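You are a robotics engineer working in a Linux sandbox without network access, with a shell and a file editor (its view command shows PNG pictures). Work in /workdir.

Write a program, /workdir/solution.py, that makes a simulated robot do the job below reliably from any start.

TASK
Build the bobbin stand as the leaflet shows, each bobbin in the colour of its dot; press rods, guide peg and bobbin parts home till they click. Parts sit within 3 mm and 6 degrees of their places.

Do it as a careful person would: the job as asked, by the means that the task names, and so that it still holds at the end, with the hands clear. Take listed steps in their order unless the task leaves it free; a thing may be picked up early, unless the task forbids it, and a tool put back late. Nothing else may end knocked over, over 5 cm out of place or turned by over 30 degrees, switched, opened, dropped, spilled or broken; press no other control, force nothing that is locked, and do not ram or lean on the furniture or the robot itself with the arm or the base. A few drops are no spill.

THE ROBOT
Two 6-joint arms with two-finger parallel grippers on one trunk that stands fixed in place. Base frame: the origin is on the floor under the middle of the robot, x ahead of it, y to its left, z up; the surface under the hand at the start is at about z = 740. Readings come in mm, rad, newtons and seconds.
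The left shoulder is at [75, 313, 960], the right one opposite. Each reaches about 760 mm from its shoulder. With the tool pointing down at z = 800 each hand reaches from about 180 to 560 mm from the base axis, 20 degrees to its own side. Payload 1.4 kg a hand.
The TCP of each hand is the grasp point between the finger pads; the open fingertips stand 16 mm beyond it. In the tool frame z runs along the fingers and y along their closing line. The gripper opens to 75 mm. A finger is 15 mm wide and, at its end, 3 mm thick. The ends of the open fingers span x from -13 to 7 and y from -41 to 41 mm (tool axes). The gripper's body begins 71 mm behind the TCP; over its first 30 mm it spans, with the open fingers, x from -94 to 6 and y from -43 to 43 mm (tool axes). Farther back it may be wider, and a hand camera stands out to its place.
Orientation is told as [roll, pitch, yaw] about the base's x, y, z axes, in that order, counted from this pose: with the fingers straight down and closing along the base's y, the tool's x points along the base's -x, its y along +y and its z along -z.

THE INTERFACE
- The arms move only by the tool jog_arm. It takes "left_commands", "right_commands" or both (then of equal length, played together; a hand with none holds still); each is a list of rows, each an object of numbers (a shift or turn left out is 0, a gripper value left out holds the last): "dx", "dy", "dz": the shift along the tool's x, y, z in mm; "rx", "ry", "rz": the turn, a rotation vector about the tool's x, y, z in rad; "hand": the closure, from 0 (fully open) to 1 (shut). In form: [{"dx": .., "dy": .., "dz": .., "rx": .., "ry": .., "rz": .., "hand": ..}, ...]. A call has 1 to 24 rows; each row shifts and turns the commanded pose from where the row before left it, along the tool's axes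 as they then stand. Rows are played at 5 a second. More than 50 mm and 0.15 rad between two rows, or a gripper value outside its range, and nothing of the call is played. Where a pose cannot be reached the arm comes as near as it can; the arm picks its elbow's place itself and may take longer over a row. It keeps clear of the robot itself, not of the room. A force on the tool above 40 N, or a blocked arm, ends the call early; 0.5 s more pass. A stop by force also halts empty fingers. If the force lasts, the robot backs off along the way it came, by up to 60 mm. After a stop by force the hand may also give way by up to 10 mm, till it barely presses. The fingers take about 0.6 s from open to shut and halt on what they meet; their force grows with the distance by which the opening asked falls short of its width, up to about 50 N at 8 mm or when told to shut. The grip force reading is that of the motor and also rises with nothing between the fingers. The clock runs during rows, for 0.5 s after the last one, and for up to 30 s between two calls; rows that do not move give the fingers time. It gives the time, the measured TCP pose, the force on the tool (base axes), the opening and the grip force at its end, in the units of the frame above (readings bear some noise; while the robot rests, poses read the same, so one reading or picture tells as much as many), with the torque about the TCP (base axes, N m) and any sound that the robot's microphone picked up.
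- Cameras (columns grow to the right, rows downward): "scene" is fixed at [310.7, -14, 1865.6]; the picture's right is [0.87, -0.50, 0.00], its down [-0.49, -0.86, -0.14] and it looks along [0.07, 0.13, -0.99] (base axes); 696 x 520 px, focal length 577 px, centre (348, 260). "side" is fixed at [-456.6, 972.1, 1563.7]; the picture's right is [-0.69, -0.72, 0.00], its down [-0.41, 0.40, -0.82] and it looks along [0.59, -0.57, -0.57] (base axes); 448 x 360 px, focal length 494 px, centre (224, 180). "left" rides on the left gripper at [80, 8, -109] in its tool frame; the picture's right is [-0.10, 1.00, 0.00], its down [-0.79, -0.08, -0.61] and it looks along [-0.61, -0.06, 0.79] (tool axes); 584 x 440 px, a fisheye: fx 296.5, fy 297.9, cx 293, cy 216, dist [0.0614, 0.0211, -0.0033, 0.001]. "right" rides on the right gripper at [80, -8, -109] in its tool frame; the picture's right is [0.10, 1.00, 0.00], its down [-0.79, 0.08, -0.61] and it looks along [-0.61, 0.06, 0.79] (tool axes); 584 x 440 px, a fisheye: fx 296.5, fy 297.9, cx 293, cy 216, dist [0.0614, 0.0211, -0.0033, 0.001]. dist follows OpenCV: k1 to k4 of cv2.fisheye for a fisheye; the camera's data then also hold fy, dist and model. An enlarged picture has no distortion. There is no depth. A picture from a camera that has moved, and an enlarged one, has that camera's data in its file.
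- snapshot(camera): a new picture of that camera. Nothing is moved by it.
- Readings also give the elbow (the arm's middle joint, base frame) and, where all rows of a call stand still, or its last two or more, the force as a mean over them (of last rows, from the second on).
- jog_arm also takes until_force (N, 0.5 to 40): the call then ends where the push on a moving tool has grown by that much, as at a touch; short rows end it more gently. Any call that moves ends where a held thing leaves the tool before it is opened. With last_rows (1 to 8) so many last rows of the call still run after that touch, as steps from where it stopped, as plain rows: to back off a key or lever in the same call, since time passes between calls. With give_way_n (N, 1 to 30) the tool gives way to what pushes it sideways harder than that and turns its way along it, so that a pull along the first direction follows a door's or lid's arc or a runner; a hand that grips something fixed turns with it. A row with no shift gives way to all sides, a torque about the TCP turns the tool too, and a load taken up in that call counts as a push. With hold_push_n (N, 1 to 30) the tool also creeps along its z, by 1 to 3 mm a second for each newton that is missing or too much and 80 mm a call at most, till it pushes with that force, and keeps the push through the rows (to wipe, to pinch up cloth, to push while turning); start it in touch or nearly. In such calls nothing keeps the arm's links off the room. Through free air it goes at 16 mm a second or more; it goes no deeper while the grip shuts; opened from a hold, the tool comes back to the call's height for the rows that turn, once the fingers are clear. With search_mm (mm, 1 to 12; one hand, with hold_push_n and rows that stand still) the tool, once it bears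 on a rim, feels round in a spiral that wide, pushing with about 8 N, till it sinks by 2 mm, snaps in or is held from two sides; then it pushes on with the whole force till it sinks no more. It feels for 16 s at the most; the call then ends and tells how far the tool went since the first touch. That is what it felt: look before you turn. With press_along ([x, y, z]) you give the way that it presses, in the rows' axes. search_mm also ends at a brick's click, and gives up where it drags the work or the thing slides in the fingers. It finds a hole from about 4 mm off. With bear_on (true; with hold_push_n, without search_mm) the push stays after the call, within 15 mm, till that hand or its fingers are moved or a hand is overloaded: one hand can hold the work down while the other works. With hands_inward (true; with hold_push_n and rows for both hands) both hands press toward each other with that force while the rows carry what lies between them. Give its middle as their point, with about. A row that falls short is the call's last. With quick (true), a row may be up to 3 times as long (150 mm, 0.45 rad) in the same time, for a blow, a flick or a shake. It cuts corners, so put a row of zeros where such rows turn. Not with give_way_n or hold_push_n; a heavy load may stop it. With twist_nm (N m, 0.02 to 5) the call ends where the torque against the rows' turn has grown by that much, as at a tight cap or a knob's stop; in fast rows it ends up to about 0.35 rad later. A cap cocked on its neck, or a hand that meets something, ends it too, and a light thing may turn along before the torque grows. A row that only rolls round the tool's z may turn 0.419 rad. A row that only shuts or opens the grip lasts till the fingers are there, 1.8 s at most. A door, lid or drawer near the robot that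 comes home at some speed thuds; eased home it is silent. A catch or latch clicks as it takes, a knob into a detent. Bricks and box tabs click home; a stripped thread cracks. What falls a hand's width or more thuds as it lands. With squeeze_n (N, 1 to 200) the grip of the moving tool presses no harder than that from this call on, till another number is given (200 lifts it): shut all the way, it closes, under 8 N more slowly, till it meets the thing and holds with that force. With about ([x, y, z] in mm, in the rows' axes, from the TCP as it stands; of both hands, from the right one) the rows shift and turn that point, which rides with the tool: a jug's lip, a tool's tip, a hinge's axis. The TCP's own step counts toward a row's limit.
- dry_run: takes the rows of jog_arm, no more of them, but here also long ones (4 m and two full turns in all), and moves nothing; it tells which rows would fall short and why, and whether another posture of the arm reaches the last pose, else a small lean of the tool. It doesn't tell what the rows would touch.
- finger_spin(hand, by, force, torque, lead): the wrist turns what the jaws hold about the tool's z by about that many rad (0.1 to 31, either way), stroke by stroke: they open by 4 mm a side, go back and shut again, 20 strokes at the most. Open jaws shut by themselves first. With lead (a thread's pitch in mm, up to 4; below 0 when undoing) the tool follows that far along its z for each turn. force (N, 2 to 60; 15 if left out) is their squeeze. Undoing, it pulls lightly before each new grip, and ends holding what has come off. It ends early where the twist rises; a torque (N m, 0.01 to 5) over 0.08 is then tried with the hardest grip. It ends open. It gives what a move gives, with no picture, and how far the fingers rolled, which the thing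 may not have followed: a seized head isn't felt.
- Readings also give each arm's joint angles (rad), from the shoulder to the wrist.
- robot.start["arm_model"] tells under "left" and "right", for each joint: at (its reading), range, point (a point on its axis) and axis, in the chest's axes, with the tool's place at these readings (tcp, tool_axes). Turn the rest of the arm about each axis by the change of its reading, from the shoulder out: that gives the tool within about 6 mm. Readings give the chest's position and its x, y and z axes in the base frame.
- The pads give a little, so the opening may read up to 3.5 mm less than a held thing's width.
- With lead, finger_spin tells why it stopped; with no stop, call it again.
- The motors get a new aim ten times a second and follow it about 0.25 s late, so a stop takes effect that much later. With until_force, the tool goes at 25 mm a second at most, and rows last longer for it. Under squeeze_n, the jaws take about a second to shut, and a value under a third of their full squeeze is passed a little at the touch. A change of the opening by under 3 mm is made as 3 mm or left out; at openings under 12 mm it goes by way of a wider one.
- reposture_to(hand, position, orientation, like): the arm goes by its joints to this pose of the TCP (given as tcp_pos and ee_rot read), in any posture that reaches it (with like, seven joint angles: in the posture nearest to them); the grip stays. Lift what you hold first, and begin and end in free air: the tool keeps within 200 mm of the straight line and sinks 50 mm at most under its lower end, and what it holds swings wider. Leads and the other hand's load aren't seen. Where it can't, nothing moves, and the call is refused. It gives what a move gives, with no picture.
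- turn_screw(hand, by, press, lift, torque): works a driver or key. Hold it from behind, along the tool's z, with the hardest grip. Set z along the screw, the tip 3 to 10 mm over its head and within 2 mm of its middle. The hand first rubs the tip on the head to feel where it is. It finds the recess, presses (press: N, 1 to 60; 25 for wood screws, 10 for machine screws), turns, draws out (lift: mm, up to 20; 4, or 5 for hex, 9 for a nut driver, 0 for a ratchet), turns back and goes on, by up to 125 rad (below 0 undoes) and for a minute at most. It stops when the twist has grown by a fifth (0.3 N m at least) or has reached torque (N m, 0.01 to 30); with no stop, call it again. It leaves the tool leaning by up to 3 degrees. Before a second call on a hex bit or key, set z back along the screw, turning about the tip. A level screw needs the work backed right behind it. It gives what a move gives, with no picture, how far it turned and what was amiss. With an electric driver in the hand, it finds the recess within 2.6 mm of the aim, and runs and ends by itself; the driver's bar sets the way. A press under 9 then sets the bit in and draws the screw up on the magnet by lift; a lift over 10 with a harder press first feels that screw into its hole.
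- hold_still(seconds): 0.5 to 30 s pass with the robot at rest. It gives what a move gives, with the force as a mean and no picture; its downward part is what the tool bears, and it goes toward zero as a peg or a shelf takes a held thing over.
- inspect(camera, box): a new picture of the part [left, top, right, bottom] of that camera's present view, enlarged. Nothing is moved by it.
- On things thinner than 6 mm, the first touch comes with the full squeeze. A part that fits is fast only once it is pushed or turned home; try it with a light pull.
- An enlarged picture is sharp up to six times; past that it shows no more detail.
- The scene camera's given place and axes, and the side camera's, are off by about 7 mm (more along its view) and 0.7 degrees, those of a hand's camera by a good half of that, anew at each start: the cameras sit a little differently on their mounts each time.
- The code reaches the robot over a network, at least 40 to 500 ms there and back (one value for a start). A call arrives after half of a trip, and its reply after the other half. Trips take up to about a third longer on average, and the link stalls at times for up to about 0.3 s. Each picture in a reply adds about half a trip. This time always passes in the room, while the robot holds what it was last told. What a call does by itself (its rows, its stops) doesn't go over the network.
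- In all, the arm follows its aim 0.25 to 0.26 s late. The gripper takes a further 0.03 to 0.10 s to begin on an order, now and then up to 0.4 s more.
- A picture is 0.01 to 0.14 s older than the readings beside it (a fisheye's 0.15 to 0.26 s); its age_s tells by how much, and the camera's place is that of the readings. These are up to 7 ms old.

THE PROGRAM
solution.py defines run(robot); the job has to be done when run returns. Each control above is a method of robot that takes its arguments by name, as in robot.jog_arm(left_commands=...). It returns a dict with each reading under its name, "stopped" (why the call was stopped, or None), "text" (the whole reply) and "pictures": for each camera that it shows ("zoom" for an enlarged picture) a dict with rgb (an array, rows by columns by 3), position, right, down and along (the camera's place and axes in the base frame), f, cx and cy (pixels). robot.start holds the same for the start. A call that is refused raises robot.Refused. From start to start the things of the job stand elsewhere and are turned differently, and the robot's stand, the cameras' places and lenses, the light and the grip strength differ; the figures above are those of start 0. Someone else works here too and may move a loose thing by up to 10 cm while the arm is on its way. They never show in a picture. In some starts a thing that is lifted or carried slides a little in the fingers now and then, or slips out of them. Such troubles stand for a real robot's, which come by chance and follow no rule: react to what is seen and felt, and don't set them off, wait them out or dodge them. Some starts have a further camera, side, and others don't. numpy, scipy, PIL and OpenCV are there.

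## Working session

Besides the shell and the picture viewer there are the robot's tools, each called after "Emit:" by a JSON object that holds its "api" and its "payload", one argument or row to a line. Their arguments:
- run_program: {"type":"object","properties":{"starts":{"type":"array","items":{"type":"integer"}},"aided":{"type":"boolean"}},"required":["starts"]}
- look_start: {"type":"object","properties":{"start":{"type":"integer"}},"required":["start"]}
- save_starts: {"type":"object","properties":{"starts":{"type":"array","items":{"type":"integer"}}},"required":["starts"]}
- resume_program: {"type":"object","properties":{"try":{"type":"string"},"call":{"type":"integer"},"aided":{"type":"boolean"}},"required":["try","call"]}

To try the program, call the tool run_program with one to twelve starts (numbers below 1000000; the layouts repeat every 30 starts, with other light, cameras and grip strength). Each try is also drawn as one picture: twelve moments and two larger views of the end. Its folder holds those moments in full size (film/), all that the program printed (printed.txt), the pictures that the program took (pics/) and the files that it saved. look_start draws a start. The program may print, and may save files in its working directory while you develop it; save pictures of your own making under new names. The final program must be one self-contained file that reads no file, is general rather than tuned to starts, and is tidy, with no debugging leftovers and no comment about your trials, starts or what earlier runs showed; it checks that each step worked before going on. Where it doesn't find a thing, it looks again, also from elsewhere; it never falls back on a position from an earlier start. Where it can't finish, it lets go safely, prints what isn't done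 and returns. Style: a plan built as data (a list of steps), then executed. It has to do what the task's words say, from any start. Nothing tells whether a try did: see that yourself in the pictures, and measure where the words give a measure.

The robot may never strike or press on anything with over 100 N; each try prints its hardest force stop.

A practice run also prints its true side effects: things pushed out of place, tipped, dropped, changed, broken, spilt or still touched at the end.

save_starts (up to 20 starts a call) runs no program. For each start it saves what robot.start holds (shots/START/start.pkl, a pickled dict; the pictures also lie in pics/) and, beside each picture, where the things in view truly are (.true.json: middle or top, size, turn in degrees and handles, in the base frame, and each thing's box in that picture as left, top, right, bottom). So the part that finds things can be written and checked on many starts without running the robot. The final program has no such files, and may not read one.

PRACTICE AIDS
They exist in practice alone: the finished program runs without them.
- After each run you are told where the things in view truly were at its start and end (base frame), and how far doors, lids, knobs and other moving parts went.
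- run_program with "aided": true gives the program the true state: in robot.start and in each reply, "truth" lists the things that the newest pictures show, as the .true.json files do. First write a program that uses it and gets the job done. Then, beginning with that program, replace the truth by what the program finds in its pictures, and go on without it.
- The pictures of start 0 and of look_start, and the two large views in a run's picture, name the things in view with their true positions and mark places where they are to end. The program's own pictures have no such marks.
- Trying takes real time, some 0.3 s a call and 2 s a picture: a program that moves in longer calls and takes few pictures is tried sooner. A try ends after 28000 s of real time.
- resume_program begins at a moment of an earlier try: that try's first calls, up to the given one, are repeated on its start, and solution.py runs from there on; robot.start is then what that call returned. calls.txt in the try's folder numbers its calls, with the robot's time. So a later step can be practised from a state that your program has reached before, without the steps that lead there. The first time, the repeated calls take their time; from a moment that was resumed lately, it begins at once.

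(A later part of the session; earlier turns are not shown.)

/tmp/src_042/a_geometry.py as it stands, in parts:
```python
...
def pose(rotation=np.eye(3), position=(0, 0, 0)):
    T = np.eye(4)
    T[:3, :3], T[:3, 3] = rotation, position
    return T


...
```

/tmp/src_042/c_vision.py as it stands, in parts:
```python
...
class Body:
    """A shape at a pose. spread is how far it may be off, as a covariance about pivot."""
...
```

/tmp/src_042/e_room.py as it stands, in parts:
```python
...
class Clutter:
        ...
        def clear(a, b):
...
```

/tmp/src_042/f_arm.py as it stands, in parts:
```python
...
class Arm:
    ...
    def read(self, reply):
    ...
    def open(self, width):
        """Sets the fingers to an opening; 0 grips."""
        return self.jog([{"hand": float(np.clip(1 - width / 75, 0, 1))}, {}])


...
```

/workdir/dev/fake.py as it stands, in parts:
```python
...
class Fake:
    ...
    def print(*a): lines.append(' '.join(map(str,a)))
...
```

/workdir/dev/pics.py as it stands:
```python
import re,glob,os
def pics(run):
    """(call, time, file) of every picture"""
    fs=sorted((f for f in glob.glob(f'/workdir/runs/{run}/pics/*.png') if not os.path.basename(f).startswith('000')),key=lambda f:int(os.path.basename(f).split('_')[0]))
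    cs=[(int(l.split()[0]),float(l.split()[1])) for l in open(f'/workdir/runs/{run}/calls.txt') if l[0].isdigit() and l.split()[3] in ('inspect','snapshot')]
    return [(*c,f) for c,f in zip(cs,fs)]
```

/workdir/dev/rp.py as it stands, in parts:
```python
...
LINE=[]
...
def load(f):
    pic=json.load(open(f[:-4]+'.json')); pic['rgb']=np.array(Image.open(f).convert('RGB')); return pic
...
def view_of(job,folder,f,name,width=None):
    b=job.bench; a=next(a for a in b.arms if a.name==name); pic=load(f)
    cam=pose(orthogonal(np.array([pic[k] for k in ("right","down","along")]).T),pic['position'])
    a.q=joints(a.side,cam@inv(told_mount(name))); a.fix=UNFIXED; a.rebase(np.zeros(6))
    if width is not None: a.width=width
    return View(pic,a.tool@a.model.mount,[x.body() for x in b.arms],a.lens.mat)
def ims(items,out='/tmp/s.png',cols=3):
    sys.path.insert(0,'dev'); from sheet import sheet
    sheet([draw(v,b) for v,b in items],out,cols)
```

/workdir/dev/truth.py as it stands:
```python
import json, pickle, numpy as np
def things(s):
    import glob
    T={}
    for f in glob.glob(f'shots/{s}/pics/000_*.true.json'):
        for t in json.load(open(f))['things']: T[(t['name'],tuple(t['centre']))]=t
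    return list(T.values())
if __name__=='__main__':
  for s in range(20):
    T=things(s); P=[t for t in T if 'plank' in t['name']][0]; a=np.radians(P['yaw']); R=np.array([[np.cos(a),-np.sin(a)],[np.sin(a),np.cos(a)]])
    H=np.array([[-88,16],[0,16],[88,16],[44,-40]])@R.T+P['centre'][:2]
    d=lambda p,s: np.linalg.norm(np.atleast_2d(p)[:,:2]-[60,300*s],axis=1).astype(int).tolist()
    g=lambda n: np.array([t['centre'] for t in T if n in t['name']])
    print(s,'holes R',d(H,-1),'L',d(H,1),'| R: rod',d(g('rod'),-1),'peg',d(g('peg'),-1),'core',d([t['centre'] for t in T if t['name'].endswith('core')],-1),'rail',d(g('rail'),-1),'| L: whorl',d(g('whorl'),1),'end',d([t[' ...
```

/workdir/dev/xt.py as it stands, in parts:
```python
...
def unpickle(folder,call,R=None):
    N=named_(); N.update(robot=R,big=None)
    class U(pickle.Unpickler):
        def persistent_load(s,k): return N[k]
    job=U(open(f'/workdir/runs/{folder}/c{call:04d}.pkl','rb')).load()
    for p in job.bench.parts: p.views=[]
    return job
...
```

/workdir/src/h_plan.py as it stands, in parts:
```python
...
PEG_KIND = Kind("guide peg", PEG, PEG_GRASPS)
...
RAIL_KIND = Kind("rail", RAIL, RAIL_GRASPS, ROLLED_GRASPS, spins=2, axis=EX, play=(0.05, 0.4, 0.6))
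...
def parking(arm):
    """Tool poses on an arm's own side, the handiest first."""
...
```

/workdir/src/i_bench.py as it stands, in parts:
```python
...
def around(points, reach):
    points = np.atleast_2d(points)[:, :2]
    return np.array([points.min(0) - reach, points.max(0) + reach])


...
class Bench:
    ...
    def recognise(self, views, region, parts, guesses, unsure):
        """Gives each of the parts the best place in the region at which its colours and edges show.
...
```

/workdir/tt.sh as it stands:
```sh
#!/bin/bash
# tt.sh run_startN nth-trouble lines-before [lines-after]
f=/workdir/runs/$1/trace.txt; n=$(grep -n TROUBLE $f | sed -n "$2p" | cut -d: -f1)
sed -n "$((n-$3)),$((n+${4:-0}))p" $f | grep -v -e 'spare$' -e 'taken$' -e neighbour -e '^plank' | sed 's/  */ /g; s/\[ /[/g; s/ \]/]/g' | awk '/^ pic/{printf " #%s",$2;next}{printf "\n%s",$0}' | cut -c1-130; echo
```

```bash
cd /workdir && cat > dev/t77.py <<'E'
exec(open('dev/rp.py').read())
folder=sys.argv[1]
call=int(sorted(glob.glob(f'runs/{folder}/c0*.pkl'))[0][-8:-4]); job=unpickle(folder,call); b=job.bench
P=[f for c,t,f in pics(folder) if c<=call]; i=next((i for i in range(len(P)-6,len(P)) if 'zoom' in P[i]),len(P)+1)-1
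b.arms[0].tool=parking(b.arms[0])[0]
print(P[i-6:])
views=[view_of(job,folder,f,'right',75) for f in P[i-5:i]]
parts=[p for p in b.parts if p.kind in (PEG_KIND,RAIL_KIND)]; x,y=b.fixtures['right'].pose[:2,3]
LINE.clear(); b.recognise(views,around([(x-130,y-130),(x+130,y+130)],170),parts,[],parts[:1])
for l in LINE:
    if l[0]=='  guess' and 'peg' in l[1]: print(l)
ims([(v,[Body(p.shape,p.pose,1) for p in parts]) for v in views])
E
python dev/t77.py 042_start70; ls shots | head -30; python - <<'E'
import json,glob
for f in glob.glob('/workdir/shots/10/pics/*right.true.json')+glob.glob('/workdir/shots/10/*/*scene.true.json'):
    t=json.load(open(f)); print(f,[x for x in (t if isinstance(t,list) else t.get('things',t)) if 'peg' in str(x)])
E
```

```text
['/workdir/runs/042_start70/pics/089_scene.png', '/workdir/runs/042_start70/pics/092_right.png', '/workdir/runs/042_start70/pics/095_right.png', '/workdir/runs/042_start70/pics/097_right.png', '/workdir/runs/042_start70/pics/099_right.png', '/workdir/runs/042_start70/pics/102_right.png', '/workdir/runs/042_start70/pics/105_right.png', '/workdir/runs/042_start70/pics/106_zoom.png', '/workdir/runs/042_start70/pics/108_right.png', '/workdir/runs/042_start70/pics/109_zoom.png']
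('  guess', 'guide peg', 0.5994972586631775, np.float64(0.48333333333333334), array([ 528.74, -236.27,  763.21]), '')
('  guess', 'guide peg', 0.5994972586631775, np.float64(0.3333333333333333), array([ 527.98, -235.59,  787.8 ]), 'spare')
('  guess', 'guide peg', 0.5994972586631775, np.float64(0.26881720430107525), array([ 529.21, -230.35,  800.45]), 'spare')
('  guess', 'guide peg', 0.5994972586631775, np.float64(0.23493975903614459), array([ 535.25, -235.73,  789.92]), 'spare')
0
1
10
11
12
13
14
15
16
17
18
19
2
3
4
5
6
7
8
9
/workdir/shots/10/pics/000_right.true.json [{'name': 'white guide peg', 'centre': [565.0, -437.0, 749.0], 'size': [18.0, 18.0, 60.0], 'yaw': 90.0, 'tilt': 90, 'foot_top_z': [737.0, 761.0], 'box': [302, 258, 314, 285]}]
/workdir/shots/10/pics/000_scene.true.json [{'name': 'white guide peg', 'centre': [565.0, -437.0, 749.0], 'size': [18.0, 18.0, 60.0], 'yaw': 90.0, 'tilt': 90, 'foot_top_z': [737.0, 761.0], 'box': [426, 80, 447, 102]}]
```

View /tmp/s.png

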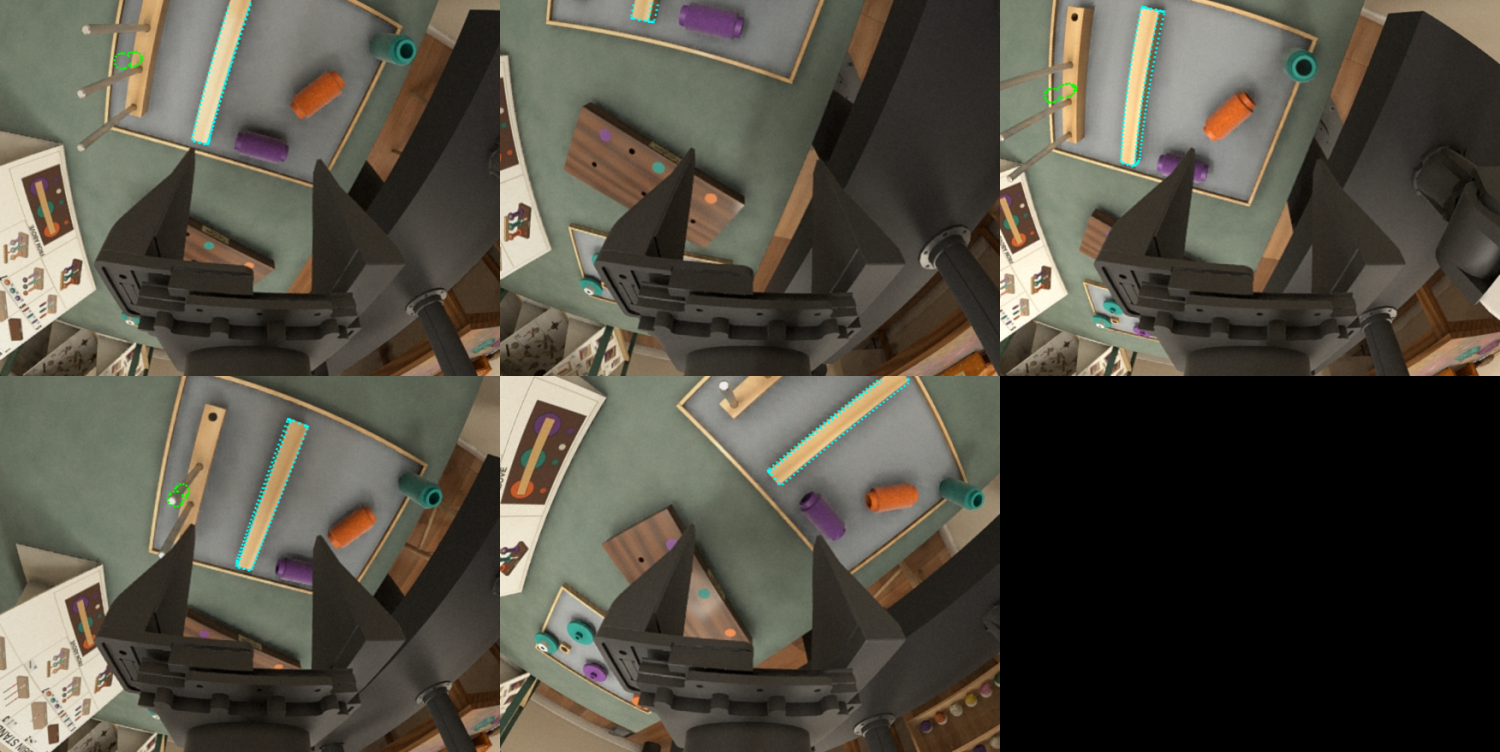

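```bash
cd /workdir && (timeout 570 python dev/fake.py 1 5 > /tmp/o0.txt 2>&1 &) ; timeout 570 python dev/fake.py 13 18 > /tmp/o1.txt 2>&1; sleep 20; tail -n 25 /tmp/o0.txt /tmp/o1.txt; cat build.py; cat dev/xt.py
```

```text
==> /tmp/o0.txt <==
1 cpu 95 t 649 jogs 338 todo 0 watch 29 [-1.1 -0.6  0.2] []
5 cpu 72 t 639 jogs 331 todo 0 watch 25 [-1.  -0.2  0.5] []

==> /tmp/o1.txt <==
13 cpu 104 t 728 jogs 372 todo 0 watch 28 [-1.1 -1.   0.5] ['Trying again: the left arm cannot reach there.']
18 cpu 129 t 658 jogs 344 todo 0 watch 27 [-0.7 -0.5  0.2] ['Trying again: there is no room to press the orange core.']
#!/usr/bin/env python3
"""build.py [final | dev files...]: concatenates src/ into solution.py"""
import glob, sys
text=''.join(open(f).read() for f in sorted(glob.glob('/workdir/src/[a-z]*_*.py')))
if sys.argv[1:]==['final']:
    text=''.join(l for l in text.splitlines(True) if not l.rstrip().endswith('#dev'))
else:
    text+='\n'+open('/workdir/dev/trace.py').read()+''.join('\n'+open(f).read() for f in sys.argv[1:])
compile(text,'solution.py','exec'); open('/workdir/solution.py','w').write(text); print(len(text.splitlines()),'lines')
CALLS=[0]
def tilt_of(T): return round(np.degrees(np.arctan2(-T[2,0],-T[2,2])))
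class Counted:
    def __init__(s,r): s.r=r; s.Refused=r.Refused; s.start=dict(r.start)
    def __getattr__(s,k):
        def f(**a):
            CALLS[0]+=1; return getattr(s.r,k)(**a)
        return f
def named_():
    N={k:v for k,v in globals().items() if isinstance(v,(Shape,Kind)) or isinstance(v,type) and v.__module__==Shape.__module__ or v is FIXED or v is UNFIXED}
    N.update({f'PLAN{i}':s for i,s in enumerate(PLAN)}); return N
def checkpoint(job):
    ids={id(v):k for k,v in named_().items()}
    class P(pickle.Pickler):
        def persistent_id(s,o):
            if isinstance(o,Counted): return 'robot'
            if isinstance(o,np.ndarray) and o.size>100000: return 'big'
            return ids.get(id(o))
    with open(f'c{CALLS[0]:04d}.pkl','wb') as f: P(f).dump(job)
    trace('CHECKPOINT',CALLS[0],'cpu',round(time.process_time()))
def unpickle(folder,call,R=None):
    N=named_(); N.update(robot=R,big=None)
    class U(pickle.Unpickler):
        def persistent_load(s,k): return N[k]
    job=U(open(f'/workdir/runs/{folder}/c{call:04d}.pkl','rb')).load()
    for p in job.bench.parts: p.views=[]
    return job
def restore(robot,folder,call):
    CALLS[0]=call; return unpickle(folder,call,Counted(robot))
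run_=run
PATIENCE=4000
def run(robot): run_(Counted(robot))
```

```bash
cd /workdir && ./build.py dev/xt.py && rm -rf /tmp/src_044 && cp -r src /tmp/src_044
```

```text
2483 lines
```

Emit:
{"api": "run_program", "payload": {
  "starts": [91,93,94,95,96,98,100,102,103,105,107,108]
}}

```text
start 91: the program ran to its end; ended at 1491 s after 1000 calls; force stops 0; side effects: none; picture: runs/044_start91/film.png
truly, at the start (base frame, mm): bobbin stand plank middle [396.0, 42.0, 755.0], turned -10.0 degrees; orange bobbin whorl middle [258.0, 385.0, 760.0], turned 134.0 degrees; teal bobbin whorl middle [469.0, 257.0, 760.0], turned -60.0 degrees; purple bobbin whorl middle [392.0, 418.0, 760.0], turned 74.0 degrees; beech top rail middle [423.0, -306.0, 756.0], turned -82.0 degrees; white guide peg middle [457.0, -302.0, 755.0], turned 153.0 degrees; steel bobbin rod middle [506.0, -213.0, 820.0], turned -82.0 degrees; orange bobbin core middle [277.0, -320.0, 763.0], turned 5.0 degrees; orange bobbin end middle [537.0, 468.0, 761.0], turned 154.0 degrees; steel bobbin rod middle [513.0, -263.0, 820.0], turned -82.0 degrees; teal bobbin core middle [368.0, -266.0, 763.0], turned 106.0 degrees; teal bobbin end middle [502.0, 378.0, 761.0], turned -83.0 degrees; steel bobbin rod middle [520.0, -312.0, 820.0], turned -82.0 degrees; purple bobbin core middle [260.0, -239.0, 762.0], turned 23.0 degrees; purple bobbin end middle [378.0, 282.0, 761.0], turned -173.0 degrees; bobbin core tray middle [398.0, -309.0, 755.0], turned -82.0 degrees
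truly, at the end (base frame, mm): bobbin stand plank middle [395.0, 40.0, 755.0], turned -10.0 degrees; orange bobbin whorl middle [311.0, 72.0, 784.0], turned -178.0 degrees; teal bobbin whorl middle [397.0, 56.0, 784.0], turned -67.0 degrees; purple bobbin whorl middle [485.0, 41.0, 784.0], turned 56.0 degrees; beech top rail middle [397.0, 57.0, 898.0], turned -10.0 degrees; white guide peg middle [431.0, -7.0, 787.0], turned -130.0 degrees; steel bobbin rod middle [398.0, 56.0, 826.0], turned -29.0 degrees; orange bobbin core middle [311.0, 72.0, 823.0], turned -178.0 degrees; orange bobbin end middle [311.0, 72.0, 863.0], turned 86.0 degrees; steel bobbin rod middle [311.0, 71.0, 826.0], turned -19.0 degrees; teal bobbin core middle [397.0, 56.0, 823.0], turned -54.0 degrees; teal bobbin end middle [397.0, 56.0, 863.0], turned -148.0 degrees; steel bobbin rod middle [484.0, 40.0, 826.0], turned -56.0 degrees; purple bobbin core middle [485.0, 41.0, 823.0], turned -169.0 degrees; purple bobbin end middle [485.0, 41.0, 863.0], turned -174.0 degrees; bobbin end tray middle [399.0, 341.0, 748.0], turned -83.0 degrees
seated guide peg True 266
seated rod True 352
seated rod True 428
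seated rod True 504
seated purple whorl False 570
seated teal whorl False 644
seated orange whorl False 711
seated purple core True 809
seated teal core True 902
seated orange core True 988
seated purple end True 1082
Trying again: a move was stopped: stopped in row 8 (left hand): the held thing left the tool; the commanded pose is now the measured one.
Trying again: a move was stopped: stopped in row 16 (left hand): the held thing left the tool; the commanded pose is now the measured one.
seated teal end True 1316
seated orange end True 1413
seated rail False 1478
The bobbin stand is built.

start 93: the program ran to its end; ended at 1906 s after 1087 calls; force stops 0; side effects: none; picture: runs/044_start93/film.png
truly, at the start (base frame, mm): bobbin stand plank middle [463.0, -22.0, 755.0], turned 120.0 degrees; orange bobbin whorl middle [239.0, 359.0, 760.0], turned 159.0 degrees; teal bobbin whorl middle [449.0, 239.0, 760.0], turned -10.0 degrees; purple bobbin whorl middle [388.0, 432.0, 760.0], turned -159.0 degrees; beech top rail middle [417.0, -362.0, 756.0], turned -89.0 degrees; white guide peg middle [238.0, -467.0, 758.0], turned -27.0 degrees; steel bobbin rod middle [510.0, -280.0, 820.0], turned -89.0 degrees; orange bobbin core middle [462.0, -448.0, 763.0], turned -135.0 degrees; orange bobbin end middle [290.0, 262.0, 761.0], turned 80.0 degrees; steel bobbin rod middle [511.0, -330.0, 820.0], turned -89.0 degrees; teal bobbin core middle [303.0, -369.0, 763.0], turned 54.0 degrees; teal bobbin end middle [466.0, 358.0, 761.0], turned -14.0 degrees; steel bobbin rod middle [512.0, -380.0, 820.0], turned -89.0 degrees; purple bobbin core middle [324.0, -321.0, 763.0], turned -78.0 degrees; purple bobbin end middle [373.0, 272.0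, 762.0], turned -99.0 degrees; bobbin core tray middle [392.0, -362.0, 755.0], turned -89.0 degrees
truly, at the end (base frame, mm): bobbin stand plank middle [461.0, -24.0, 755.0], turned 120.0 degrees; orange bobbin whorl middle [492.0, -107.0, 784.0], turned 78.0 degrees; teal bobbin whorl middle [447.0, -31.0, 784.0], turned -45.0 degrees; purple bobbin whorl middle [403.0, 44.0, 784.0], turned 96.0 degrees; beech top rail middle [447.0, -31.0, 898.0], turned -59.0 degrees; white guide peg middle [473.0, 34.0, 787.0], turned 61.0 degrees; steel bobbin rod middle [492.0, -108.0, 826.0], turned -70.0 degrees; orange bobbin core middle [492.0, -107.0, 823.0], turned -142.0 degrees; orange bobbin end middle [492.0, -107.0, 863.0], turned 41.0 degrees; steel bobbin rod middle [403.0, 44.0, 826.0], turned -40.0 degrees; teal bobbin core middle [447.0, -31.0, 823.0], turned -139.0 degrees; teal bobbin end middle [447.0, -31.0, 863.0], turned -56.0 degrees; steel bobbin rod middle [447.0, -32.0, 826.0], turned -40.0 degrees; purple bobbin core middle [403.0, 44.0, 823.0], turned -174.0 degrees; purple bobbin end middle [403.0, 44.0, 863.0], turned -87.0 degrees; bobbin end tray middle [382.0, 332.0, 748.0], turned -99.0 degrees
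seated guide peg True 310
seated rod True 403
seated rod True 490
seated rod True 562
seated orange whorl False 643
seated teal whorl False 734
seated purple whorl False 839
seated purple core True 1013
seated orange core True 1156
Trying again: the teal core is not where it was.
seated teal core True 1440
seated orange end True 1590
seated teal end True 1712
seated purple end True 1816
seated rail False 1891
The bobbin stand is built.

start 94: the program ran to its end; ended at 1829 s after 1088 calls; force stops 0; side effects: none; picture: runs/044_start94/film.png
truly, at the start (base frame, mm): bobbin stand plank middle [472.0, 69.0, 755.0], turned -16.0 degrees; orange bobbin whorl middle [331.0, 435.0, 760.0], turned -88.0 degrees; teal bobbin whorl middle [569.0, 393.0, 760.0], turned 95.0 degrees; purple bobbin whorl middle [444.0, 463.0, 760.0], turned -172.0 degrees; beech top rail middle [461.0, -299.0, 756.0], turned -90.0 degrees; white guide peg middle [324.0, -236.0, 755.0], turned -53.0 degrees; steel bobbin rod middle [556.0, -219.0, 820.0], turned -90.0 degrees; orange bobbin core middle [406.0, -290.0, 763.0], turned -24.0 degrees; orange bobbin end middle [289.0, 332.0, 761.0], turned -167.0 degrees; steel bobbin rod middle [556.0, -269.0, 820.0], turned -90.0 degrees; teal bobbin core middle [343.0, -399.0, 763.0], turned 88.0 degrees; teal bobbin end middle [536.0, 479.0, 761.0], turned -85.0 degrees; steel bobbin rod middle [556.0, -319.0, 820.0], turned -90.0 degrees; purple bobbin core middle [512.0, -264.0, 762.0], turned -40.0 degrees; purple bobbin end middle [398.0, 348.0, 761.0], turned -79.0 degrees; bobbin core tray middle [436.0, -298.0, 755.0], turned -90.0 degrees
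truly, at the end (base frame, mm): bobbin stand plank middle [472.0, 69.0, 755.0], turned -16.0 degrees; orange bobbin whorl middle [392.0, 109.0, 784.0], turned -168.0 degrees; teal bobbin whorl middle [476.0, 84.0, 784.0], turned 33.0 degrees; purple bobbin whorl middle [561.0, 60.0, 784.0], turned 106.0 degrees; beech top rail middle [476.0, 84.0, 898.0], turned 164.0 degrees; white guide peg middle [503.0, 18.0, 787.0], turned -86.0 degrees; steel bobbin rod middle [477.0, 84.0, 826.0], turned -41.0 degrees; orange bobbin core middle [392.0, 109.0, 823.0], turned 14.0 degrees; orange bobbin end middle [392.0, 109.0, 863.0], turned 108.0 degrees; steel bobbin rod middle [392.0, 109.0, 826.0], turned -36.0 degrees; teal bobbin core middle [476.0, 84.0, 823.0], turned -103.0 degrees; teal bobbin end middle [476.0, 84.0, 863.0], turned -107.0 degrees; steel bobbin rod middle [561.0, 60.0, 826.0], turned -86.0 degrees; purple bobbin core middle [561.0, 60.0, 823.0], turned -117.0 degrees; purple bobbin end middle [561.0, 60.0, 863.0], turned -114.0 degrees; bobbin core tray middle [436.0, -299.0, 755.0], turned -90.0 degrees
Trying again: a move was stopped: stopped in row 6 (right hand): the held thing left the tool; the commanded pose is now the measured one.
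seated guide peg True 323
seated rod True 414
seated rod True 491
seated rod True 570
seated purple whorl False 643
seated teal whorl False 727
seated orange whorl False 809
Trying again: the rail is not where it was.
seated purple core True 1009
seated teal core True 1110
seated orange core True 1203
seated purple end True 1336
seated teal end True 1473
seated orange end True 1623
Trying again: a move was stopped: stopped in row 6 (right hand): the held thing left the tool; the commanded pose is now the measured one.
Trying again: the right arm fell short.
seated rail False 1816
The bobbin stand is built.

start 95: the program ran to its end; ended at 1753 s after 1040 calls; force stops 0; side effects: none; picture: runs/044_start95/film.png
truly, at the start (base frame, mm): bobbin stand plank middle [457.0, 60.0, 755.0], turned 7.0 degrees; orange bobbin whorl middle [331.0, 514.0, 760.0], turned 82.0 degrees; teal bobbin whorl middle [544.0, 357.0, 760.0], turned -92.0 degrees; purple bobbin whorl middle [430.0, 508.0, 760.0], turned 83.0 degrees; beech top rail middle [443.0, -217.0, 756.0], turned -124.0 degrees; white guide peg middle [644.0, -178.0, 749.0], turned 177.0 degrees; steel bobbin rod middle [547.0, -131.0, 820.0], turned -90.0 degrees; orange bobbin core middle [329.0, -124.0, 763.0], turned -96.0 degrees; orange bobbin end middle [316.0, 310.0, 761.0], turned 94.0 degrees; steel bobbin rod middle [547.0, -181.0, 820.0], turned -90.0 degrees; teal bobbin core middle [272.0, -316.0, 781.0], turned 25.0 degrees; teal bobbin end middle [403.0, 421.0, 761.0], turned 145.0 degrees; steel bobbin rod middle [546.0, -231.0, 820.0], turned -90.0 degrees; purple bobbin core middle [295.0, -234.0, 763.0], turned -59.0 degrees; purple bobbin end middle [414.0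, 305.0, 761.0], turned -47.0 degrees; bobbin end tray middle [441.0, 420.0, 748.0], turned -92.0 degrees
truly, at the end (base frame, mm): bobbin stand plank middle [455.0, 60.0, 755.0], turned 8.0 degrees; orange bobbin whorl middle [366.0, 64.0, 784.0], turned 174.0 degrees; teal bobbin whorl middle [453.0, 76.0, 784.0], turned 172.0 degrees; purple bobbin whorl middle [540.0, 88.0, 784.0], turned 27.0 degrees; beech top rail middle [454.0, 76.0, 898.0], turned -173.0 degrees; white guide peg middle [504.0, 27.0, 787.0], turned -174.0 degrees; steel bobbin rod middle [366.0, 64.0, 826.0], turned -49.0 degrees; orange bobbin core middle [366.0, 64.0, 823.0], turned -34.0 degrees; orange bobbin end middle [366.0, 64.0, 863.0], turned 53.0 degrees; steel bobbin rod middle [540.0, 88.0, 826.0], turned -108.0 degrees; teal bobbin core middle [453.0, 76.0, 823.0], turned 44.0 degrees; teal bobbin end middle [453.0, 76.0, 863.0], turned 130.0 degrees; steel bobbin rod middle [453.0, 76.0, 826.0], turned -63.0 degrees; purple bobbin core middle [540.0, 88.0, 823.0], turned 106.0 degrees; purple bobbin end middle [540.0, 88.0, 863.0], turned -70.0 degrees; bobbin core tray middle [425.0, -209.0, 755.0], turned -90.0 degrees
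seated guide peg True 374
seated rod True 454
seated rod True 536
seated rod True 622
Trying again: the purple whorl lies otherwise than it seemed.
Trying again: the purple whorl lies otherwise than it seemed.
Trying again: the purple whorl lies otherwise than it seemed.
Trying again: the purple whorl lies otherwise than it seemed.
Trying again: the purple whorl is not where it was.
seated purple whorl False 792
seated teal whorl False 864
seated orange whorl False 948
seated purple core True 1107
seated teal core True 1229
seated orange core True 1327
seated purple end True 1483
seated teal end True 1566
seated orange end True 1667
seated rail False 1739
The bobbin stand is built.

start 96: the program ran to its end; ended at 2787 s after 1533 calls; force stops 0; side effects: none; picture: runs/044_start96/film.png
truly, at the start (base frame, mm): bobbin stand plank middle [455.0, 113.0, 755.0], turned -125.0 degrees; orange bobbin whorl middle [247.0, 462.0, 760.0], turned 49.0 degrees; teal bobbin whorl middle [491.0, 361.0, 760.0], turned 166.0 degrees; purple bobbin whorl middle [385.0, 512.0, 760.0], turned 34.0 degrees; beech top rail middle [414.0, -222.0, 756.0], turned -89.0 degrees; white guide peg middle [489.0, -264.0, 755.0], turned 172.0 degrees; steel bobbin rod middle [510.0, -140.0, 820.0], turned -84.0 degrees; orange bobbin core middle [351.0, -218.0, 763.0], turned -139.0 degrees; orange bobbin end middle [276.0, 348.0, 761.0], turned -9.0 degrees; steel bobbin rod middle [516.0, -189.0, 820.0], turned -84.0 degrees; teal bobbin core middle [294.0, -309.0, 763.0], turned 67.0 degrees; teal bobbin end middle [487.0, 515.0, 761.0], turned 137.0 degrees; steel bobbin rod middle [521.0, -239.0, 820.0], turned -84.0 degrees; purple bobbin core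 middle [268.0, -223.0, 763.0], turned 14.0 degrees; purple bobbin end middle [396.0, 374.0, 762.0], turned -87.0 degrees; bobbin end tray middle [393.0, 434.0, 748.0], turned -87.0 degrees
truly, at the end (base frame, mm): bobbin stand plank middle [452.0, 115.0, 755.0], turned -123.0 degrees; orange bobbin whorl middle [513.0, 179.0, 784.0], turned 171.0 degrees; teal bobbin whorl middle [466.0, 106.0, 784.0], turned 144.0 degrees; purple bobbin whorl middle [417.0, 33.0, 784.0], turned -1.0 degrees; beech top rail middle [357.0, -44.0, 750.0], turned 160.0 degrees; white guide peg middle [394.0, 100.0, 787.0], turned -106.0 degrees; steel bobbin rod middle [513.0, 180.0, 826.0], turned -52.0 degrees; orange bobbin core middle [513.0, 179.0, 823.0], turned 85.0 degrees; orange bobbin end middle [513.0, 179.0, 863.0], turned -90.0 degrees; steel bobbin rod middle [417.0, 32.0, 826.0], turned -54.0 degrees; teal bobbin core middle [466.0, 106.0, 823.0], turned -117.0 degrees; teal bobbin end middle [466.0, 106.0, 863.0], turned 148.0 degrees; steel bobbin rod middle [465.0, 106.0, 826.0], turned -44.0 degrees; purple bobbin core middle [417.0, 33.0, 823.0], turned -47.0 degrees; purple bobbin end middle [417.0, 33.0, 863.0], turned -132.0 degrees; bobbin core tray middle [399.0, -233.0, 755.0], turned -83.0 degrees
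seated guide peg True 310
seated rod True 410
seated rod True 475
seated rod True 550
seated orange whorl False 619
seated teal whorl False 704
seated purple whorl False 786
seated orange core True 888
seated teal core True 1017
seated purple core True 1122
seated orange end True 1220
seated teal end True 1344
seated purple end True 1451
Trying again: a move was stopped: stopped in row 6 (right hand): the held thing left the tool; the commanded pose is now the measured one.
Giving up: too many attempts have failed.
Not done: the rail is not fitted.

start 98: the program ran to its end; ended at 1375 s after 910 calls; force stops 0; side effects: none; picture: runs/044_start98/film.png
truly, at the start (base frame, mm): bobbin stand plank middle [403.0, 78.0, 755.0], turned -50.0 degrees; orange bobbin whorl middle [264.0, 465.0, 760.0], turned 131.0 degrees; teal bobbin whorl middle [521.0, 316.0, 760.0], turned -111.0 degrees; purple bobbin whorl middle [375.0, 432.0, 760.0], turned -83.0 degrees; beech top rail middle [435.0, -255.0, 756.0], turned -63.0 degrees; white guide peg middle [270.0, -367.0, 755.0], turned 17.0 degrees; steel bobbin rod middle [500.0, -170.0, 820.0], turned -84.0 degrees; orange bobbin core middle [258.0, -284.0, 763.0], turned -151.0 degrees; orange bobbin end middle [302.0, 335.0, 761.0], turned 15.0 degrees; steel bobbin rod middle [505.0, -220.0, 820.0], turned -84.0 degrees; teal bobbin core middle [333.0, -273.0, 763.0], turned -44.0 degrees; teal bobbin end middle [355.0, 528.0, 756.0], turned 160.0 degrees; steel bobbin rod middle [510.0, -270.0, 820.0], turned -84.0 degrees; purple bobbin core middle [234.0, -220.0, 781.0], turned 112.0 degrees; purple bobbin end middle [419.0, 335.0, 761.0], turned 122.0 degrees; bobbin core tray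 middle [389.0, -263.0, 755.0], turned -84.0 degrees
truly, at the end (base frame, mm): bobbin stand plank middle [401.0, 76.0, 755.0], turned -50.0 degrees; orange bobbin whorl middle [357.0, 153.0, 784.0], turned -51.0 degrees; teal bobbin whorl middle [413.0, 86.0, 784.0], turned -172.0 degrees; purple bobbin whorl middle [469.0, 18.0, 784.0], turned -48.0 degrees; beech top rail middle [413.0, 85.0, 898.0], turned -50.0 degrees; white guide peg middle [398.0, 16.0, 787.0], turned 159.0 degrees; steel bobbin rod middle [357.0, 154.0, 826.0], turned -22.0 degrees; orange bobbin core middle [357.0, 153.0, 823.0], turned -108.0 degrees; orange bobbin end middle [357.0, 153.0, 863.0], turned -24.0 degrees; steel bobbin rod middle [413.0, 86.0, 826.0], turned -41.0 degrees; teal bobbin core middle [413.0, 86.0, 823.0], turned -166.0 degrees; teal bobbin end middle [413.0, 86.0, 863.0], turned 99.0 degrees; steel bobbin rod middle [469.0, 18.0, 826.0], turned -51.0 degrees; purple bobbin core middle [469.0, 18.0, 823.0], turned 165.0 degrees; purple bobbin end middle [469.0, 18.0, 863.0], turned 80.0 degrees; bobbin end tray middle [380.0, 387.0, 748.0], turned -83.0 degrees
seated guide peg True 282
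seated rod True 362
seated rod True 435
seated rod True 509
seated purple whorl False 572
seated teal whorl False 634
seated orange whorl False 697
seated orange core True 831
seated teal core True 917
seated purple core True 1029
seated purple end True 1124
seated teal end True 1197
seated orange end True 1288
seated rail False 1363
The bobbin stand is built.

start 100: the program ran to its end; ended at 1543 s after 928 calls; force stops 0; side effects: none; picture: runs/044_start100/film.png
truly, at the start (base frame, mm): bobbin stand plank middle [392.0, 65.0, 755.0], turned -22.0 degrees; orange bobbin whorl middle [272.0, 415.0, 760.0], turned -55.0 degrees; teal bobbin whorl middle [491.0, 297.0, 760.0], turned 101.0 degrees; purple bobbin whorl middle [414.0, 405.0, 760.0], turned -22.0 degrees; beech top rail middle [418.0, -263.0, 756.0], turned -93.0 degrees; white guide peg middle [565.0, -438.0, 749.0], turned 90.0 degrees; steel bobbin rod middle [518.0, -189.0, 820.0], turned -93.0 degrees; orange bobbin core middle [295.0, -260.0, 763.0], turned -33.0 degrees; orange bobbin end middle [247.0, 273.0, 761.0], turned 77.0 degrees; steel bobbin rod middle [515.0, -238.0, 820.0], turned -93.0 degrees; teal bobbin core middle [236.0, -347.0, 781.0], turned -45.0 degrees; teal bobbin end middle [544.0, 413.0, 761.0], turned 98.0 degrees; steel bobbin rod middle [512.0, -288.0, 820.0], turned -93.0 degrees; purple bobbin core middle [341.0, -171.0, 763.0], turned -90.0 degrees; purple bobbin end middle [398.0, 290.0, 762.0], turned -90.0 degrees; bobbin core tray middle [393.0, -262.0, 755.0], turned -93.0 degrees
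truly, at the end (base frame, mm): bobbin stand plank middle [392.0, 65.0, 755.0], turned -22.0 degrees; orange bobbin whorl middle [316.0, 113.0, 784.0], turned 1.0 degrees; teal bobbin whorl middle [398.0, 80.0, 784.0], turned 97.0 degrees; purple bobbin whorl middle [480.0, 48.0, 784.0], turned -144.0 degrees; beech top rail middle [397.0, 80.0, 898.0], turned -22.0 degrees; white guide peg middle [418.0, 12.0, 787.0], turned 54.0 degrees; steel bobbin rod middle [316.0, 112.0, 826.0], turned -38.0 degrees; orange bobbin core middle [316.0, 113.0, 823.0], turned -80.0 degrees; orange bobbin end middle [316.0, 113.0, 863.0], turned 7.0 degrees; steel bobbin rod middle [398.0, 80.0, 826.0], turned -52.0 degrees; teal bobbin core middle [398.0, 80.0, 823.0], turned -30.0 degrees; teal bobbin end middle [398.0, 80.0, 863.0], turned 56.0 degrees; steel bobbin rod middle [479.0, 48.0, 826.0], turned -72.0 degrees; purple bobbin core middle [480.0, 48.0, 823.0], turned -37.0 degrees; purple bobbin end middle [480.0, 48.0, 863.0], turned -123.0 degrees; bobbin end tray middle [397.0, 350.0, 748.0], turned -90.0 degrees
seated guide peg True 270
seated rod True 356
seated rod True 443
seated rod True 527
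seated purple whorl False 614
seated teal whorl False 691
seated orange whorl False 773
seated purple core True 879
seated teal core True 982
seated orange core True 1082
seated purple end True 1192
seated teal end True 1298
seated orange end True 1459
seated rail False 1531
The bobbin stand is built.

start 102: the program ran to its end; ended at 1298 s after 890 calls; force stops 0; side effects: none; picture: runs/044_start102/film.png
truly, at the start (base frame, mm): bobbin stand plank middle [388.0, 120.0, 755.0], turned 142.0 degrees; orange bobbin whorl middle [236.0, 488.0, 760.0], turned 155.0 degrees; teal bobbin whorl middle [483.0, 341.0, 760.0], turned -105.0 degrees; purple bobbin whorl middle [395.0, 446.0, 760.0], turned 165.0 degrees; beech top rail middle [418.0, -238.0, 756.0], turned -84.0 degrees; white guide peg middle [301.0, -138.0, 758.0], turned -42.0 degrees; steel bobbin rod middle [504.0, -149.0, 820.0], turned -84.0 degrees; orange bobbin core middle [342.0, -182.0, 763.0], turned -45.0 degrees; orange bobbin end middle [220.0, 351.0, 761.0], turned 70.0 degrees; steel bobbin rod middle [509.0, -199.0, 820.0], turned -84.0 degrees; teal bobbin core middle [353.0, -246.0, 763.0], turned 43.0 degrees; teal bobbin end middle [481.0, 460.0, 762.0], turned -91.0 degrees; steel bobbin rod middle [514.0, -249.0, 820.0], turned -84.0 degrees; purple bobbin core middle [271.0, -311.0, 763.0], turned -7.0 degrees; purple bobbin end middle [346.0, 302.0, 761.0], turned -2.0 degrees; bobbin core tray middle [393.0, -241.0, 755.0], turned -84.0 degrees
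truly, at the end (base frame, mm): bobbin stand plank middle [388.0, 119.0, 755.0], turned 142.0 degrees; orange bobbin whorl middle [449.0, 53.0, 784.0], turned -87.0 degrees; teal bobbin whorl middle [378.0, 107.0, 784.0], turned -158.0 degrees; purple bobbin whorl middle [308.0, 160.0, 784.0], turned -32.0 degrees; beech top rail middle [379.0, 106.0, 898.0], turned -37.0 degrees; white guide peg middle [377.0, 178.0, 787.0], turned -29.0 degrees; steel bobbin rod middle [378.0, 107.0, 826.0], turned -48.0 degrees; orange bobbin core middle [449.0, 53.0, 823.0], turned -76.0 degrees; orange bobbin end middle [449.0, 53.0, 863.0], turned 9.0 degrees; steel bobbin rod middle [308.0, 160.0, 826.0], turned -39.0 degrees; teal bobbin core middle [378.0, 107.0, 823.0], turned 130.0 degrees; teal bobbin end middle [378.0, 107.0, 863.0], turned -139.0 degrees; steel bobbin rod middle [448.0, 53.0, 826.0], turned -48.0 degrees; purple bobbin core middle [308.0, 160.0, 823.0], turned -124.0 degrees; purple bobbin end middle [308.0, 160.0, 863.0], turned -29.0 degrees; bobbin end tray middle [375.0, 416.0, 748.0], turned -91.0 degrees
seated guide peg True 243
seated rod True 309
seated rod True 395
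seated rod True 446
seated orange whorl False 512
seated teal whorl False 581
seated purple whorl False 647
seated orange core True 736
seated purple core True 829
seated teal core True 938
seated orange end True 1055
seated teal end True 1144
seated purple end True 1230
seated rail False 1287
The bobbin stand is built.

start 103: the program ran to its end; ended at 1743 s after 1149 calls; force stops 0; side effects: none; picture: runs/044_start103/film.png
truly, at the start (base frame, mm): bobbin stand plank middle [446.0, 77.0, 755.0], turned -178.0 degrees; orange bobbin whorl middle [319.0, 470.0, 760.0], turned -66.0 degrees; teal bobbin whorl middle [521.0, 342.0, 760.0], turned 38.0 degrees; purple bobbin whorl middle [421.0, 513.0, 760.0], turned 158.0 degrees; beech top rail middle [463.0, -243.0, 756.0], turned 124.0 degrees; white guide peg middle [586.0, -233.0, 760.0], turned -128.0 degrees; steel bobbin rod middle [538.0, -134.0, 820.0], turned -85.0 degrees; orange bobbin core middle [309.0, -186.0, 762.0], turned 50.0 degrees; orange bobbin end middle [302.0, 352.0, 761.0], turned -78.0 degrees; steel bobbin rod middle [543.0, -183.0, 820.0], turned -85.0 degrees; teal bobbin core middle [315.0, -142.0, 762.0], turned -142.0 degrees; teal bobbin end middle [610.0, 443.0, 761.0], turned -59.0 degrees; steel bobbin rod middle [547.0, -233.0, 820.0], turned -85.0 degrees; purple bobbin core middle [372.0, -127.0, 763.0], turned -92.0 degrees; purple bobbin end middle [428.0, 378.0, 761.0], turned 26.0 degrees; bobbin end tray middle [449.0, 413.0, 748.0], turned -104.0 degrees
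truly, at the end (base frame, mm): bobbin stand plank middle [446.0, 77.0, 755.0], turned -178.0 degrees; orange bobbin whorl middle [534.0, 66.0, 784.0], turned -93.0 degrees; teal bobbin whorl middle [446.0, 61.0, 784.0], turned -14.0 degrees; purple bobbin whorl middle [358.0, 57.0, 784.0], turned 37.0 degrees; beech top rail middle [447.0, 61.0, 898.0], turned -177.0 degrees; white guide peg middle [400.0, 115.0, 787.0], turned 73.0 degrees; steel bobbin rod middle [534.0, 65.0, 826.0], turned -58.0 degrees; orange bobbin core middle [534.0, 66.0, 823.0], turned -179.0 degrees; orange bobbin end middle [534.0, 66.0, 863.0], turned -176.0 degrees; steel bobbin rod middle [446.0, 61.0, 826.0], turned -48.0 degrees; teal bobbin core middle [446.0, 61.0, 823.0], turned -103.0 degrees; teal bobbin end middle [446.0, 61.0, 863.0], turned -106.0 degrees; steel bobbin rod middle [358.0, 58.0, 826.0], turned 53.0 degrees; purple bobbin core middle [358.0, 57.0, 823.0], turned -98.0 degrees; purple bobbin end middle [358.0, 57.0, 863.0], turned -12.0 degrees; bobbin core tray middle [426.0, -224.0, 755.0], turned -85.0 degrees
seated guide peg True 320
seated rod True 380
seated rod True 424
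seated rod True 484
seated orange whorl False 544
seated teal whorl False 612
seated purple whorl False 692
seated orange core True 800
seated teal core True 982
seated purple core True 1099
seated orange end True 1192
seated teal end True 1292
seated purple end True 1380
Trying again: the right arm cannot reach there.
Trying again: a move was stopped: stopped in row 5 (left hand): the held thing left the tool; the commanded pose is now the measured one.
seated rail False 1731
The bobbin stand is built.

start 105: the program ran to its end; ended at 1424 s after 959 calls; force stops 0; side effects: none; picture: runs/044_start105/film.png
truly, at the start (base frame, mm): bobbin stand plank middle [481.0, 59.0, 755.0], turned -38.0 degrees; orange bobbin whorl middle [349.0, 433.0, 760.0], turned -117.0 degrees; teal bobbin whorl middle [626.0, 375.0, 760.0], turned 150.0 degrees; purple bobbin whorl middle [472.0, 385.0, 760.0], turned -86.0 degrees; beech top rail middle [514.0, -310.0, 756.0], turned -84.0 degrees; white guide peg middle [573.0, -340.0, 755.0], turned 47.0 degrees; steel bobbin rod middle [600.0, -221.0, 820.0], turned -84.0 degrees; orange bobbin core middle [363.0, -236.0, 763.0], turned 5.0 degrees; orange bobbin end middle [344.0, 327.0, 761.0], turned -180.0 degrees; steel bobbin rod middle [605.0, -271.0, 820.0], turned -84.0 degrees; teal bobbin core middle [557.0, -251.0, 763.0], turned 153.0 degrees; teal bobbin end middle [582.0, 487.0, 761.0], turned -6.0 degrees; steel bobbin rod middle [610.0, -321.0, 820.0], turned -84.0 degrees; purple bobbin core middle [381.0, -413.0, 762.0], turned -7.0 degrees; purple bobbin end middle [480.0, 291.0, 761.0], turned -107.0 degrees; bobbin end tray middle [482.0, 375.0, 748.0], turned -89.0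 degrees
truly, at the end (base frame, mm): bobbin stand plank middle [480.0, 58.0, 755.0], turned -37.0 degrees; orange bobbin whorl middle [420.0, 123.0, 784.0], turned 131.0 degrees; teal bobbin whorl middle [490.0, 70.0, 784.0], turned 158.0 degrees; purple bobbin whorl middle [560.0, 18.0, 784.0], turned -111.0 degrees; beech top rail middle [489.0, 71.0, 898.0], turned 143.0 degrees; white guide peg middle [491.0, -1.0, 787.0], turned -55.0 degrees; steel bobbin rod middle [490.0, 70.0, 826.0], turned -47.0 degrees; orange bobbin core middle [420.0, 123.0, 823.0], turned -5.0 degrees; orange bobbin end middle [420.0, 123.0, 863.0], turned 171.0 degrees; steel bobbin rod middle [420.0, 123.0, 826.0], turned -29.0 degrees; teal bobbin core middle [490.0, 70.0, 823.0], turned -148.0 degrees; teal bobbin end middle [490.0, 70.0, 863.0], turned -53.0 degrees; steel bobbin rod middle [560.0, 17.0, 826.0], turned -57.0 degrees; purple bobbin core middle [560.0, 18.0, 823.0], turned 109.0 degrees; purple bobbin end middle [560.0, 18.0, 863.0], turned -157.0 degrees; bobbin core tray middle [488.0, -313.0, 755.0], turned -84.0 degrees
seated guide peg True 234
seated rod True 296
seated rod True 357
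seated rod True 444
seated purple whorl False 519
seated teal whorl False 590
seated orange whorl False 655
seated purple core True 791
seated teal core True 921
seated orange core True 1008
seated purple end True 1108
seated teal end True 1206
seated orange end True 1304
seated rail False 1413
The bobbin stand is built.

start 107: the program ran to its end; ended at 1508 s after 1007 calls; force stops 0; side effects: none; picture: runs/044_start107/film.png
truly, at the start (base frame, mm): bobbin stand plank middle [488.0, -75.0, 755.0], turned 50.0 degrees; orange bobbin whorl middle [339.0, 347.0, 760.0], turned 133.0 degrees; teal bobbin whorl middle [544.0, 225.0, 760.0], turned -85.0 degrees; purple bobbin whorl middle [451.0, 358.0, 760.0], turned -37.0 degrees; beech top rail middle [467.0, -403.0, 756.0], turned -87.0 degrees; white guide peg middle [359.0, -323.0, 755.0], turned -130.0 degrees; steel bobbin rod middle [557.0, -318.0, 820.0], turned -87.0 degrees; orange bobbin core middle [517.0, -405.0, 762.0], turned 49.0 degrees; orange bobbin end middle [298.0, 219.0, 761.0], turned -175.0 degrees; steel bobbin rod middle [560.0, -368.0, 820.0], turned -87.0 degrees; teal bobbin core middle [386.0, -506.0, 763.0], turned 82.0 degrees; teal bobbin end middle [612.0, 370.0, 756.0], turned 36.0 degrees; steel bobbin rod middle [563.0, -417.0, 820.0], turned -87.0 degrees; purple bobbin core middle [292.0, -330.0, 763.0], turned 12.0 degrees; purple bobbin end middle [453.0, 177.0, 761.0], turned -92.0 degrees; bobbin end tray middle [435.0, 277.0, 748.0], turned -85.0 degrees
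truly, at the end (base frame, mm): bobbin stand plank middle [487.0, -75.0, 755.0], turned 51.0 degrees; orange bobbin whorl middle [419.0, -133.0, 784.0], turned 120.0 degrees; teal bobbin whorl middle [475.0, -65.0, 784.0], turned -103.0 degrees; purple bobbin whorl middle [530.0, 2.0, 784.0], turned -68.0 degrees; beech top rail middle [475.0, -66.0, 898.0], turned 51.0 degrees; white guide peg middle [546.0, -67.0, 787.0], turned 136.0 degrees; steel bobbin rod middle [475.0, -65.0, 826.0], turned -49.0 degrees; orange bobbin core middle [419.0, -133.0, 823.0], turned 90.0 degrees; orange bobbin end middle [419.0, -133.0, 863.0], turned 175.0 degrees; steel bobbin rod middle [531.0, 3.0, 826.0], turned -60.0 degrees; teal bobbin core middle [475.0, -65.0, 823.0], turned -162.0 degrees; teal bobbin end middle [475.0, -65.0, 863.0], turned 13.0 degrees; steel bobbin rod middle [419.0, -133.0, 826.0], turned -50.0 degrees; purple bobbin core middle [530.0, 2.0, 823.0], turned -113.0 degrees; purple bobbin end middle [530.0, 2.0, 863.0], turned -118.0 degrees; bobbin end tray middle [435.0, 277.0, 748.0], turned -85.0 degrees
seated guide peg True 222
seated rod True 295
seated rod True 364
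seated rod True 414
seated orange whorl False 482
seated purple whorl False 551
seated teal whorl False 622
Trying again: the purple core is not to be seen in the fingers.
Trying again: the purple core is not to be seen in the fingers.
Trying again: the purple core is not to be seen in the fingers.
seated purple core True 896
seated teal core True 984
seated orange core True 1137
seated orange end True 1226
seated purple end True 1331
seated teal end True 1427
seated rail False 1496
The bobbin stand is built.

start 108: the program ran to its end; ended at 1772 s after 997 calls; force stops 0; side effects: none; picture: runs/044_start108/film.png
truly, at the start (base frame, mm): bobbin stand plank middle [314.0, -2.0, 755.0], turned -67.0 degrees; orange bobbin whorl middle [265.0, 328.0, 760.0], turned 7.0 degrees; teal bobbin whorl middle [450.0, 311.0, 760.0], turned -115.0 degrees; purple bobbin whorl middle [341.0, 373.0, 760.0], turned -87.0 degrees; beech top rail middle [345.0, -341.0, 756.0], turned -86.0 degrees; white guide peg middle [306.0, -346.0, 755.0], turned 2.0 degrees; steel bobbin rod middle [434.0, -255.0, 820.0], turned -86.0 degrees; orange bobbin core middle [380.0, -346.0, 762.0], turned 168.0 degrees; orange bobbin end middle [258.0, 223.0, 761.0], turned 57.0 degrees; steel bobbin rod middle [438.0, -304.0, 820.0], turned -86.0 degrees; teal bobbin core middle [183.0, -377.0, 763.0], turned -8.0 degrees; teal bobbin end middle [438.0, 418.0, 761.0], turned 55.0 degrees; steel bobbin rod middle [442.0, -354.0, 820.0], turned -86.0 degrees; purple bobbin core middle [420.0, -439.0, 763.0], turned 82.0 degrees; purple bobbin end middle [347.0, 268.0, 762.0], turned -87.0 degrees; bobbin core tray middle [321.0, -343.0, 755.0], turned -86.0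 degrees
truly, at the end (base frame, mm): bobbin stand plank middle [313.0, -2.0, 755.0], turned -67.0 degrees; orange bobbin whorl middle [293.0, 85.0, 784.0], turned 74.0 degrees; teal bobbin whorl middle [328.0, 4.0, 784.0], turned 19.0 degrees; purple bobbin whorl middle [363.0, -76.0, 784.0], turned 19.0 degrees; beech top rail middle [328.0, 5.0, 898.0], turned 113.0 degrees; white guide peg middle [294.0, -59.0, 787.0], turned 36.0 degrees; steel bobbin rod middle [363.0, -77.0, 826.0], turned -57.0 degrees; orange bobbin core middle [293.0, 85.0, 823.0], turned 75.0 degrees; orange bobbin end middle [293.0, 85.0, 863.0], turned 79.0 degrees; steel bobbin rod middle [293.0, 85.0, 826.0], turned -17.0 degrees; teal bobbin core middle [328.0, 4.0, 823.0], turned 19.0 degrees; teal bobbin end middle [328.0, 4.0, 863.0], turned 17.0 degrees; steel bobbin rod middle [328.0, 4.0, 826.0], turned -17.0 degrees; purple bobbin core middle [363.0, -76.0, 823.0], turned -120.0 degrees; purple bobbin end middle [363.0, -76.0, 863.0], turned -115.0 degrees; bobbin end tray middle [344.0, 328.0, 748.0], turned -87.0 degrees
seated guide peg True 325
seated rod True 424
seated rod True 492
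seated rod True 577
seated purple whorl False 672
seated teal whorl False 760
seated orange whorl False 831
seated orange core True 992
seated teal core True 1153
seated purple core True 1312
seated purple end True 1428
seated teal end True 1534
seated orange end True 1678
seated rail False 1757
The bobbin stand is built.
```

```bash
cd /workdir; ./tt.sh 044_start96 1 6 70 | cut -c1-220
```

```text
grip 21.3 [-0.5 -0.38 0.63]
feel 0.95 283 [-0.05 1.2 0.06 -0.22 0.15 0.39]
 slides [184. 92. 101. 86. 73. 67. 73. 67. 56. 64. 48. 30. 58. 77. 75. 71. 63. 68. 70. 69. 61.] #116
CHECKPOINT 909 cpu 163
!! 1471.9 None stopped in row 6 (right hand): the held thing left the tool; the commanded pose is now the measured one
TROUBLE a move was stopped: stopped in row 6 (right hand): the held thing left the tool; the commanded pose is now the measured on
 plank moved by 0.14
 followed [3. -13. 19. -11. 10. -4.]
 followed [-4. 5. -13. 1. -5. 4.]
 followed [1. 2. 2. 1. 4. 4.]
 followed [1. -5. 6. -2. -6. -6.]
 followed [4. 1. -4. 3. 8. 1.]
 followed [-4. -6. 6. -3. -1. -3.]
 followed [-0. -1. -7. 12. -4. 2.]
tray 1.12 0.78 396.0 -242.0 276.0
 guess rail 0.92 0.95 [421.28 -248.29 757.72] 
```

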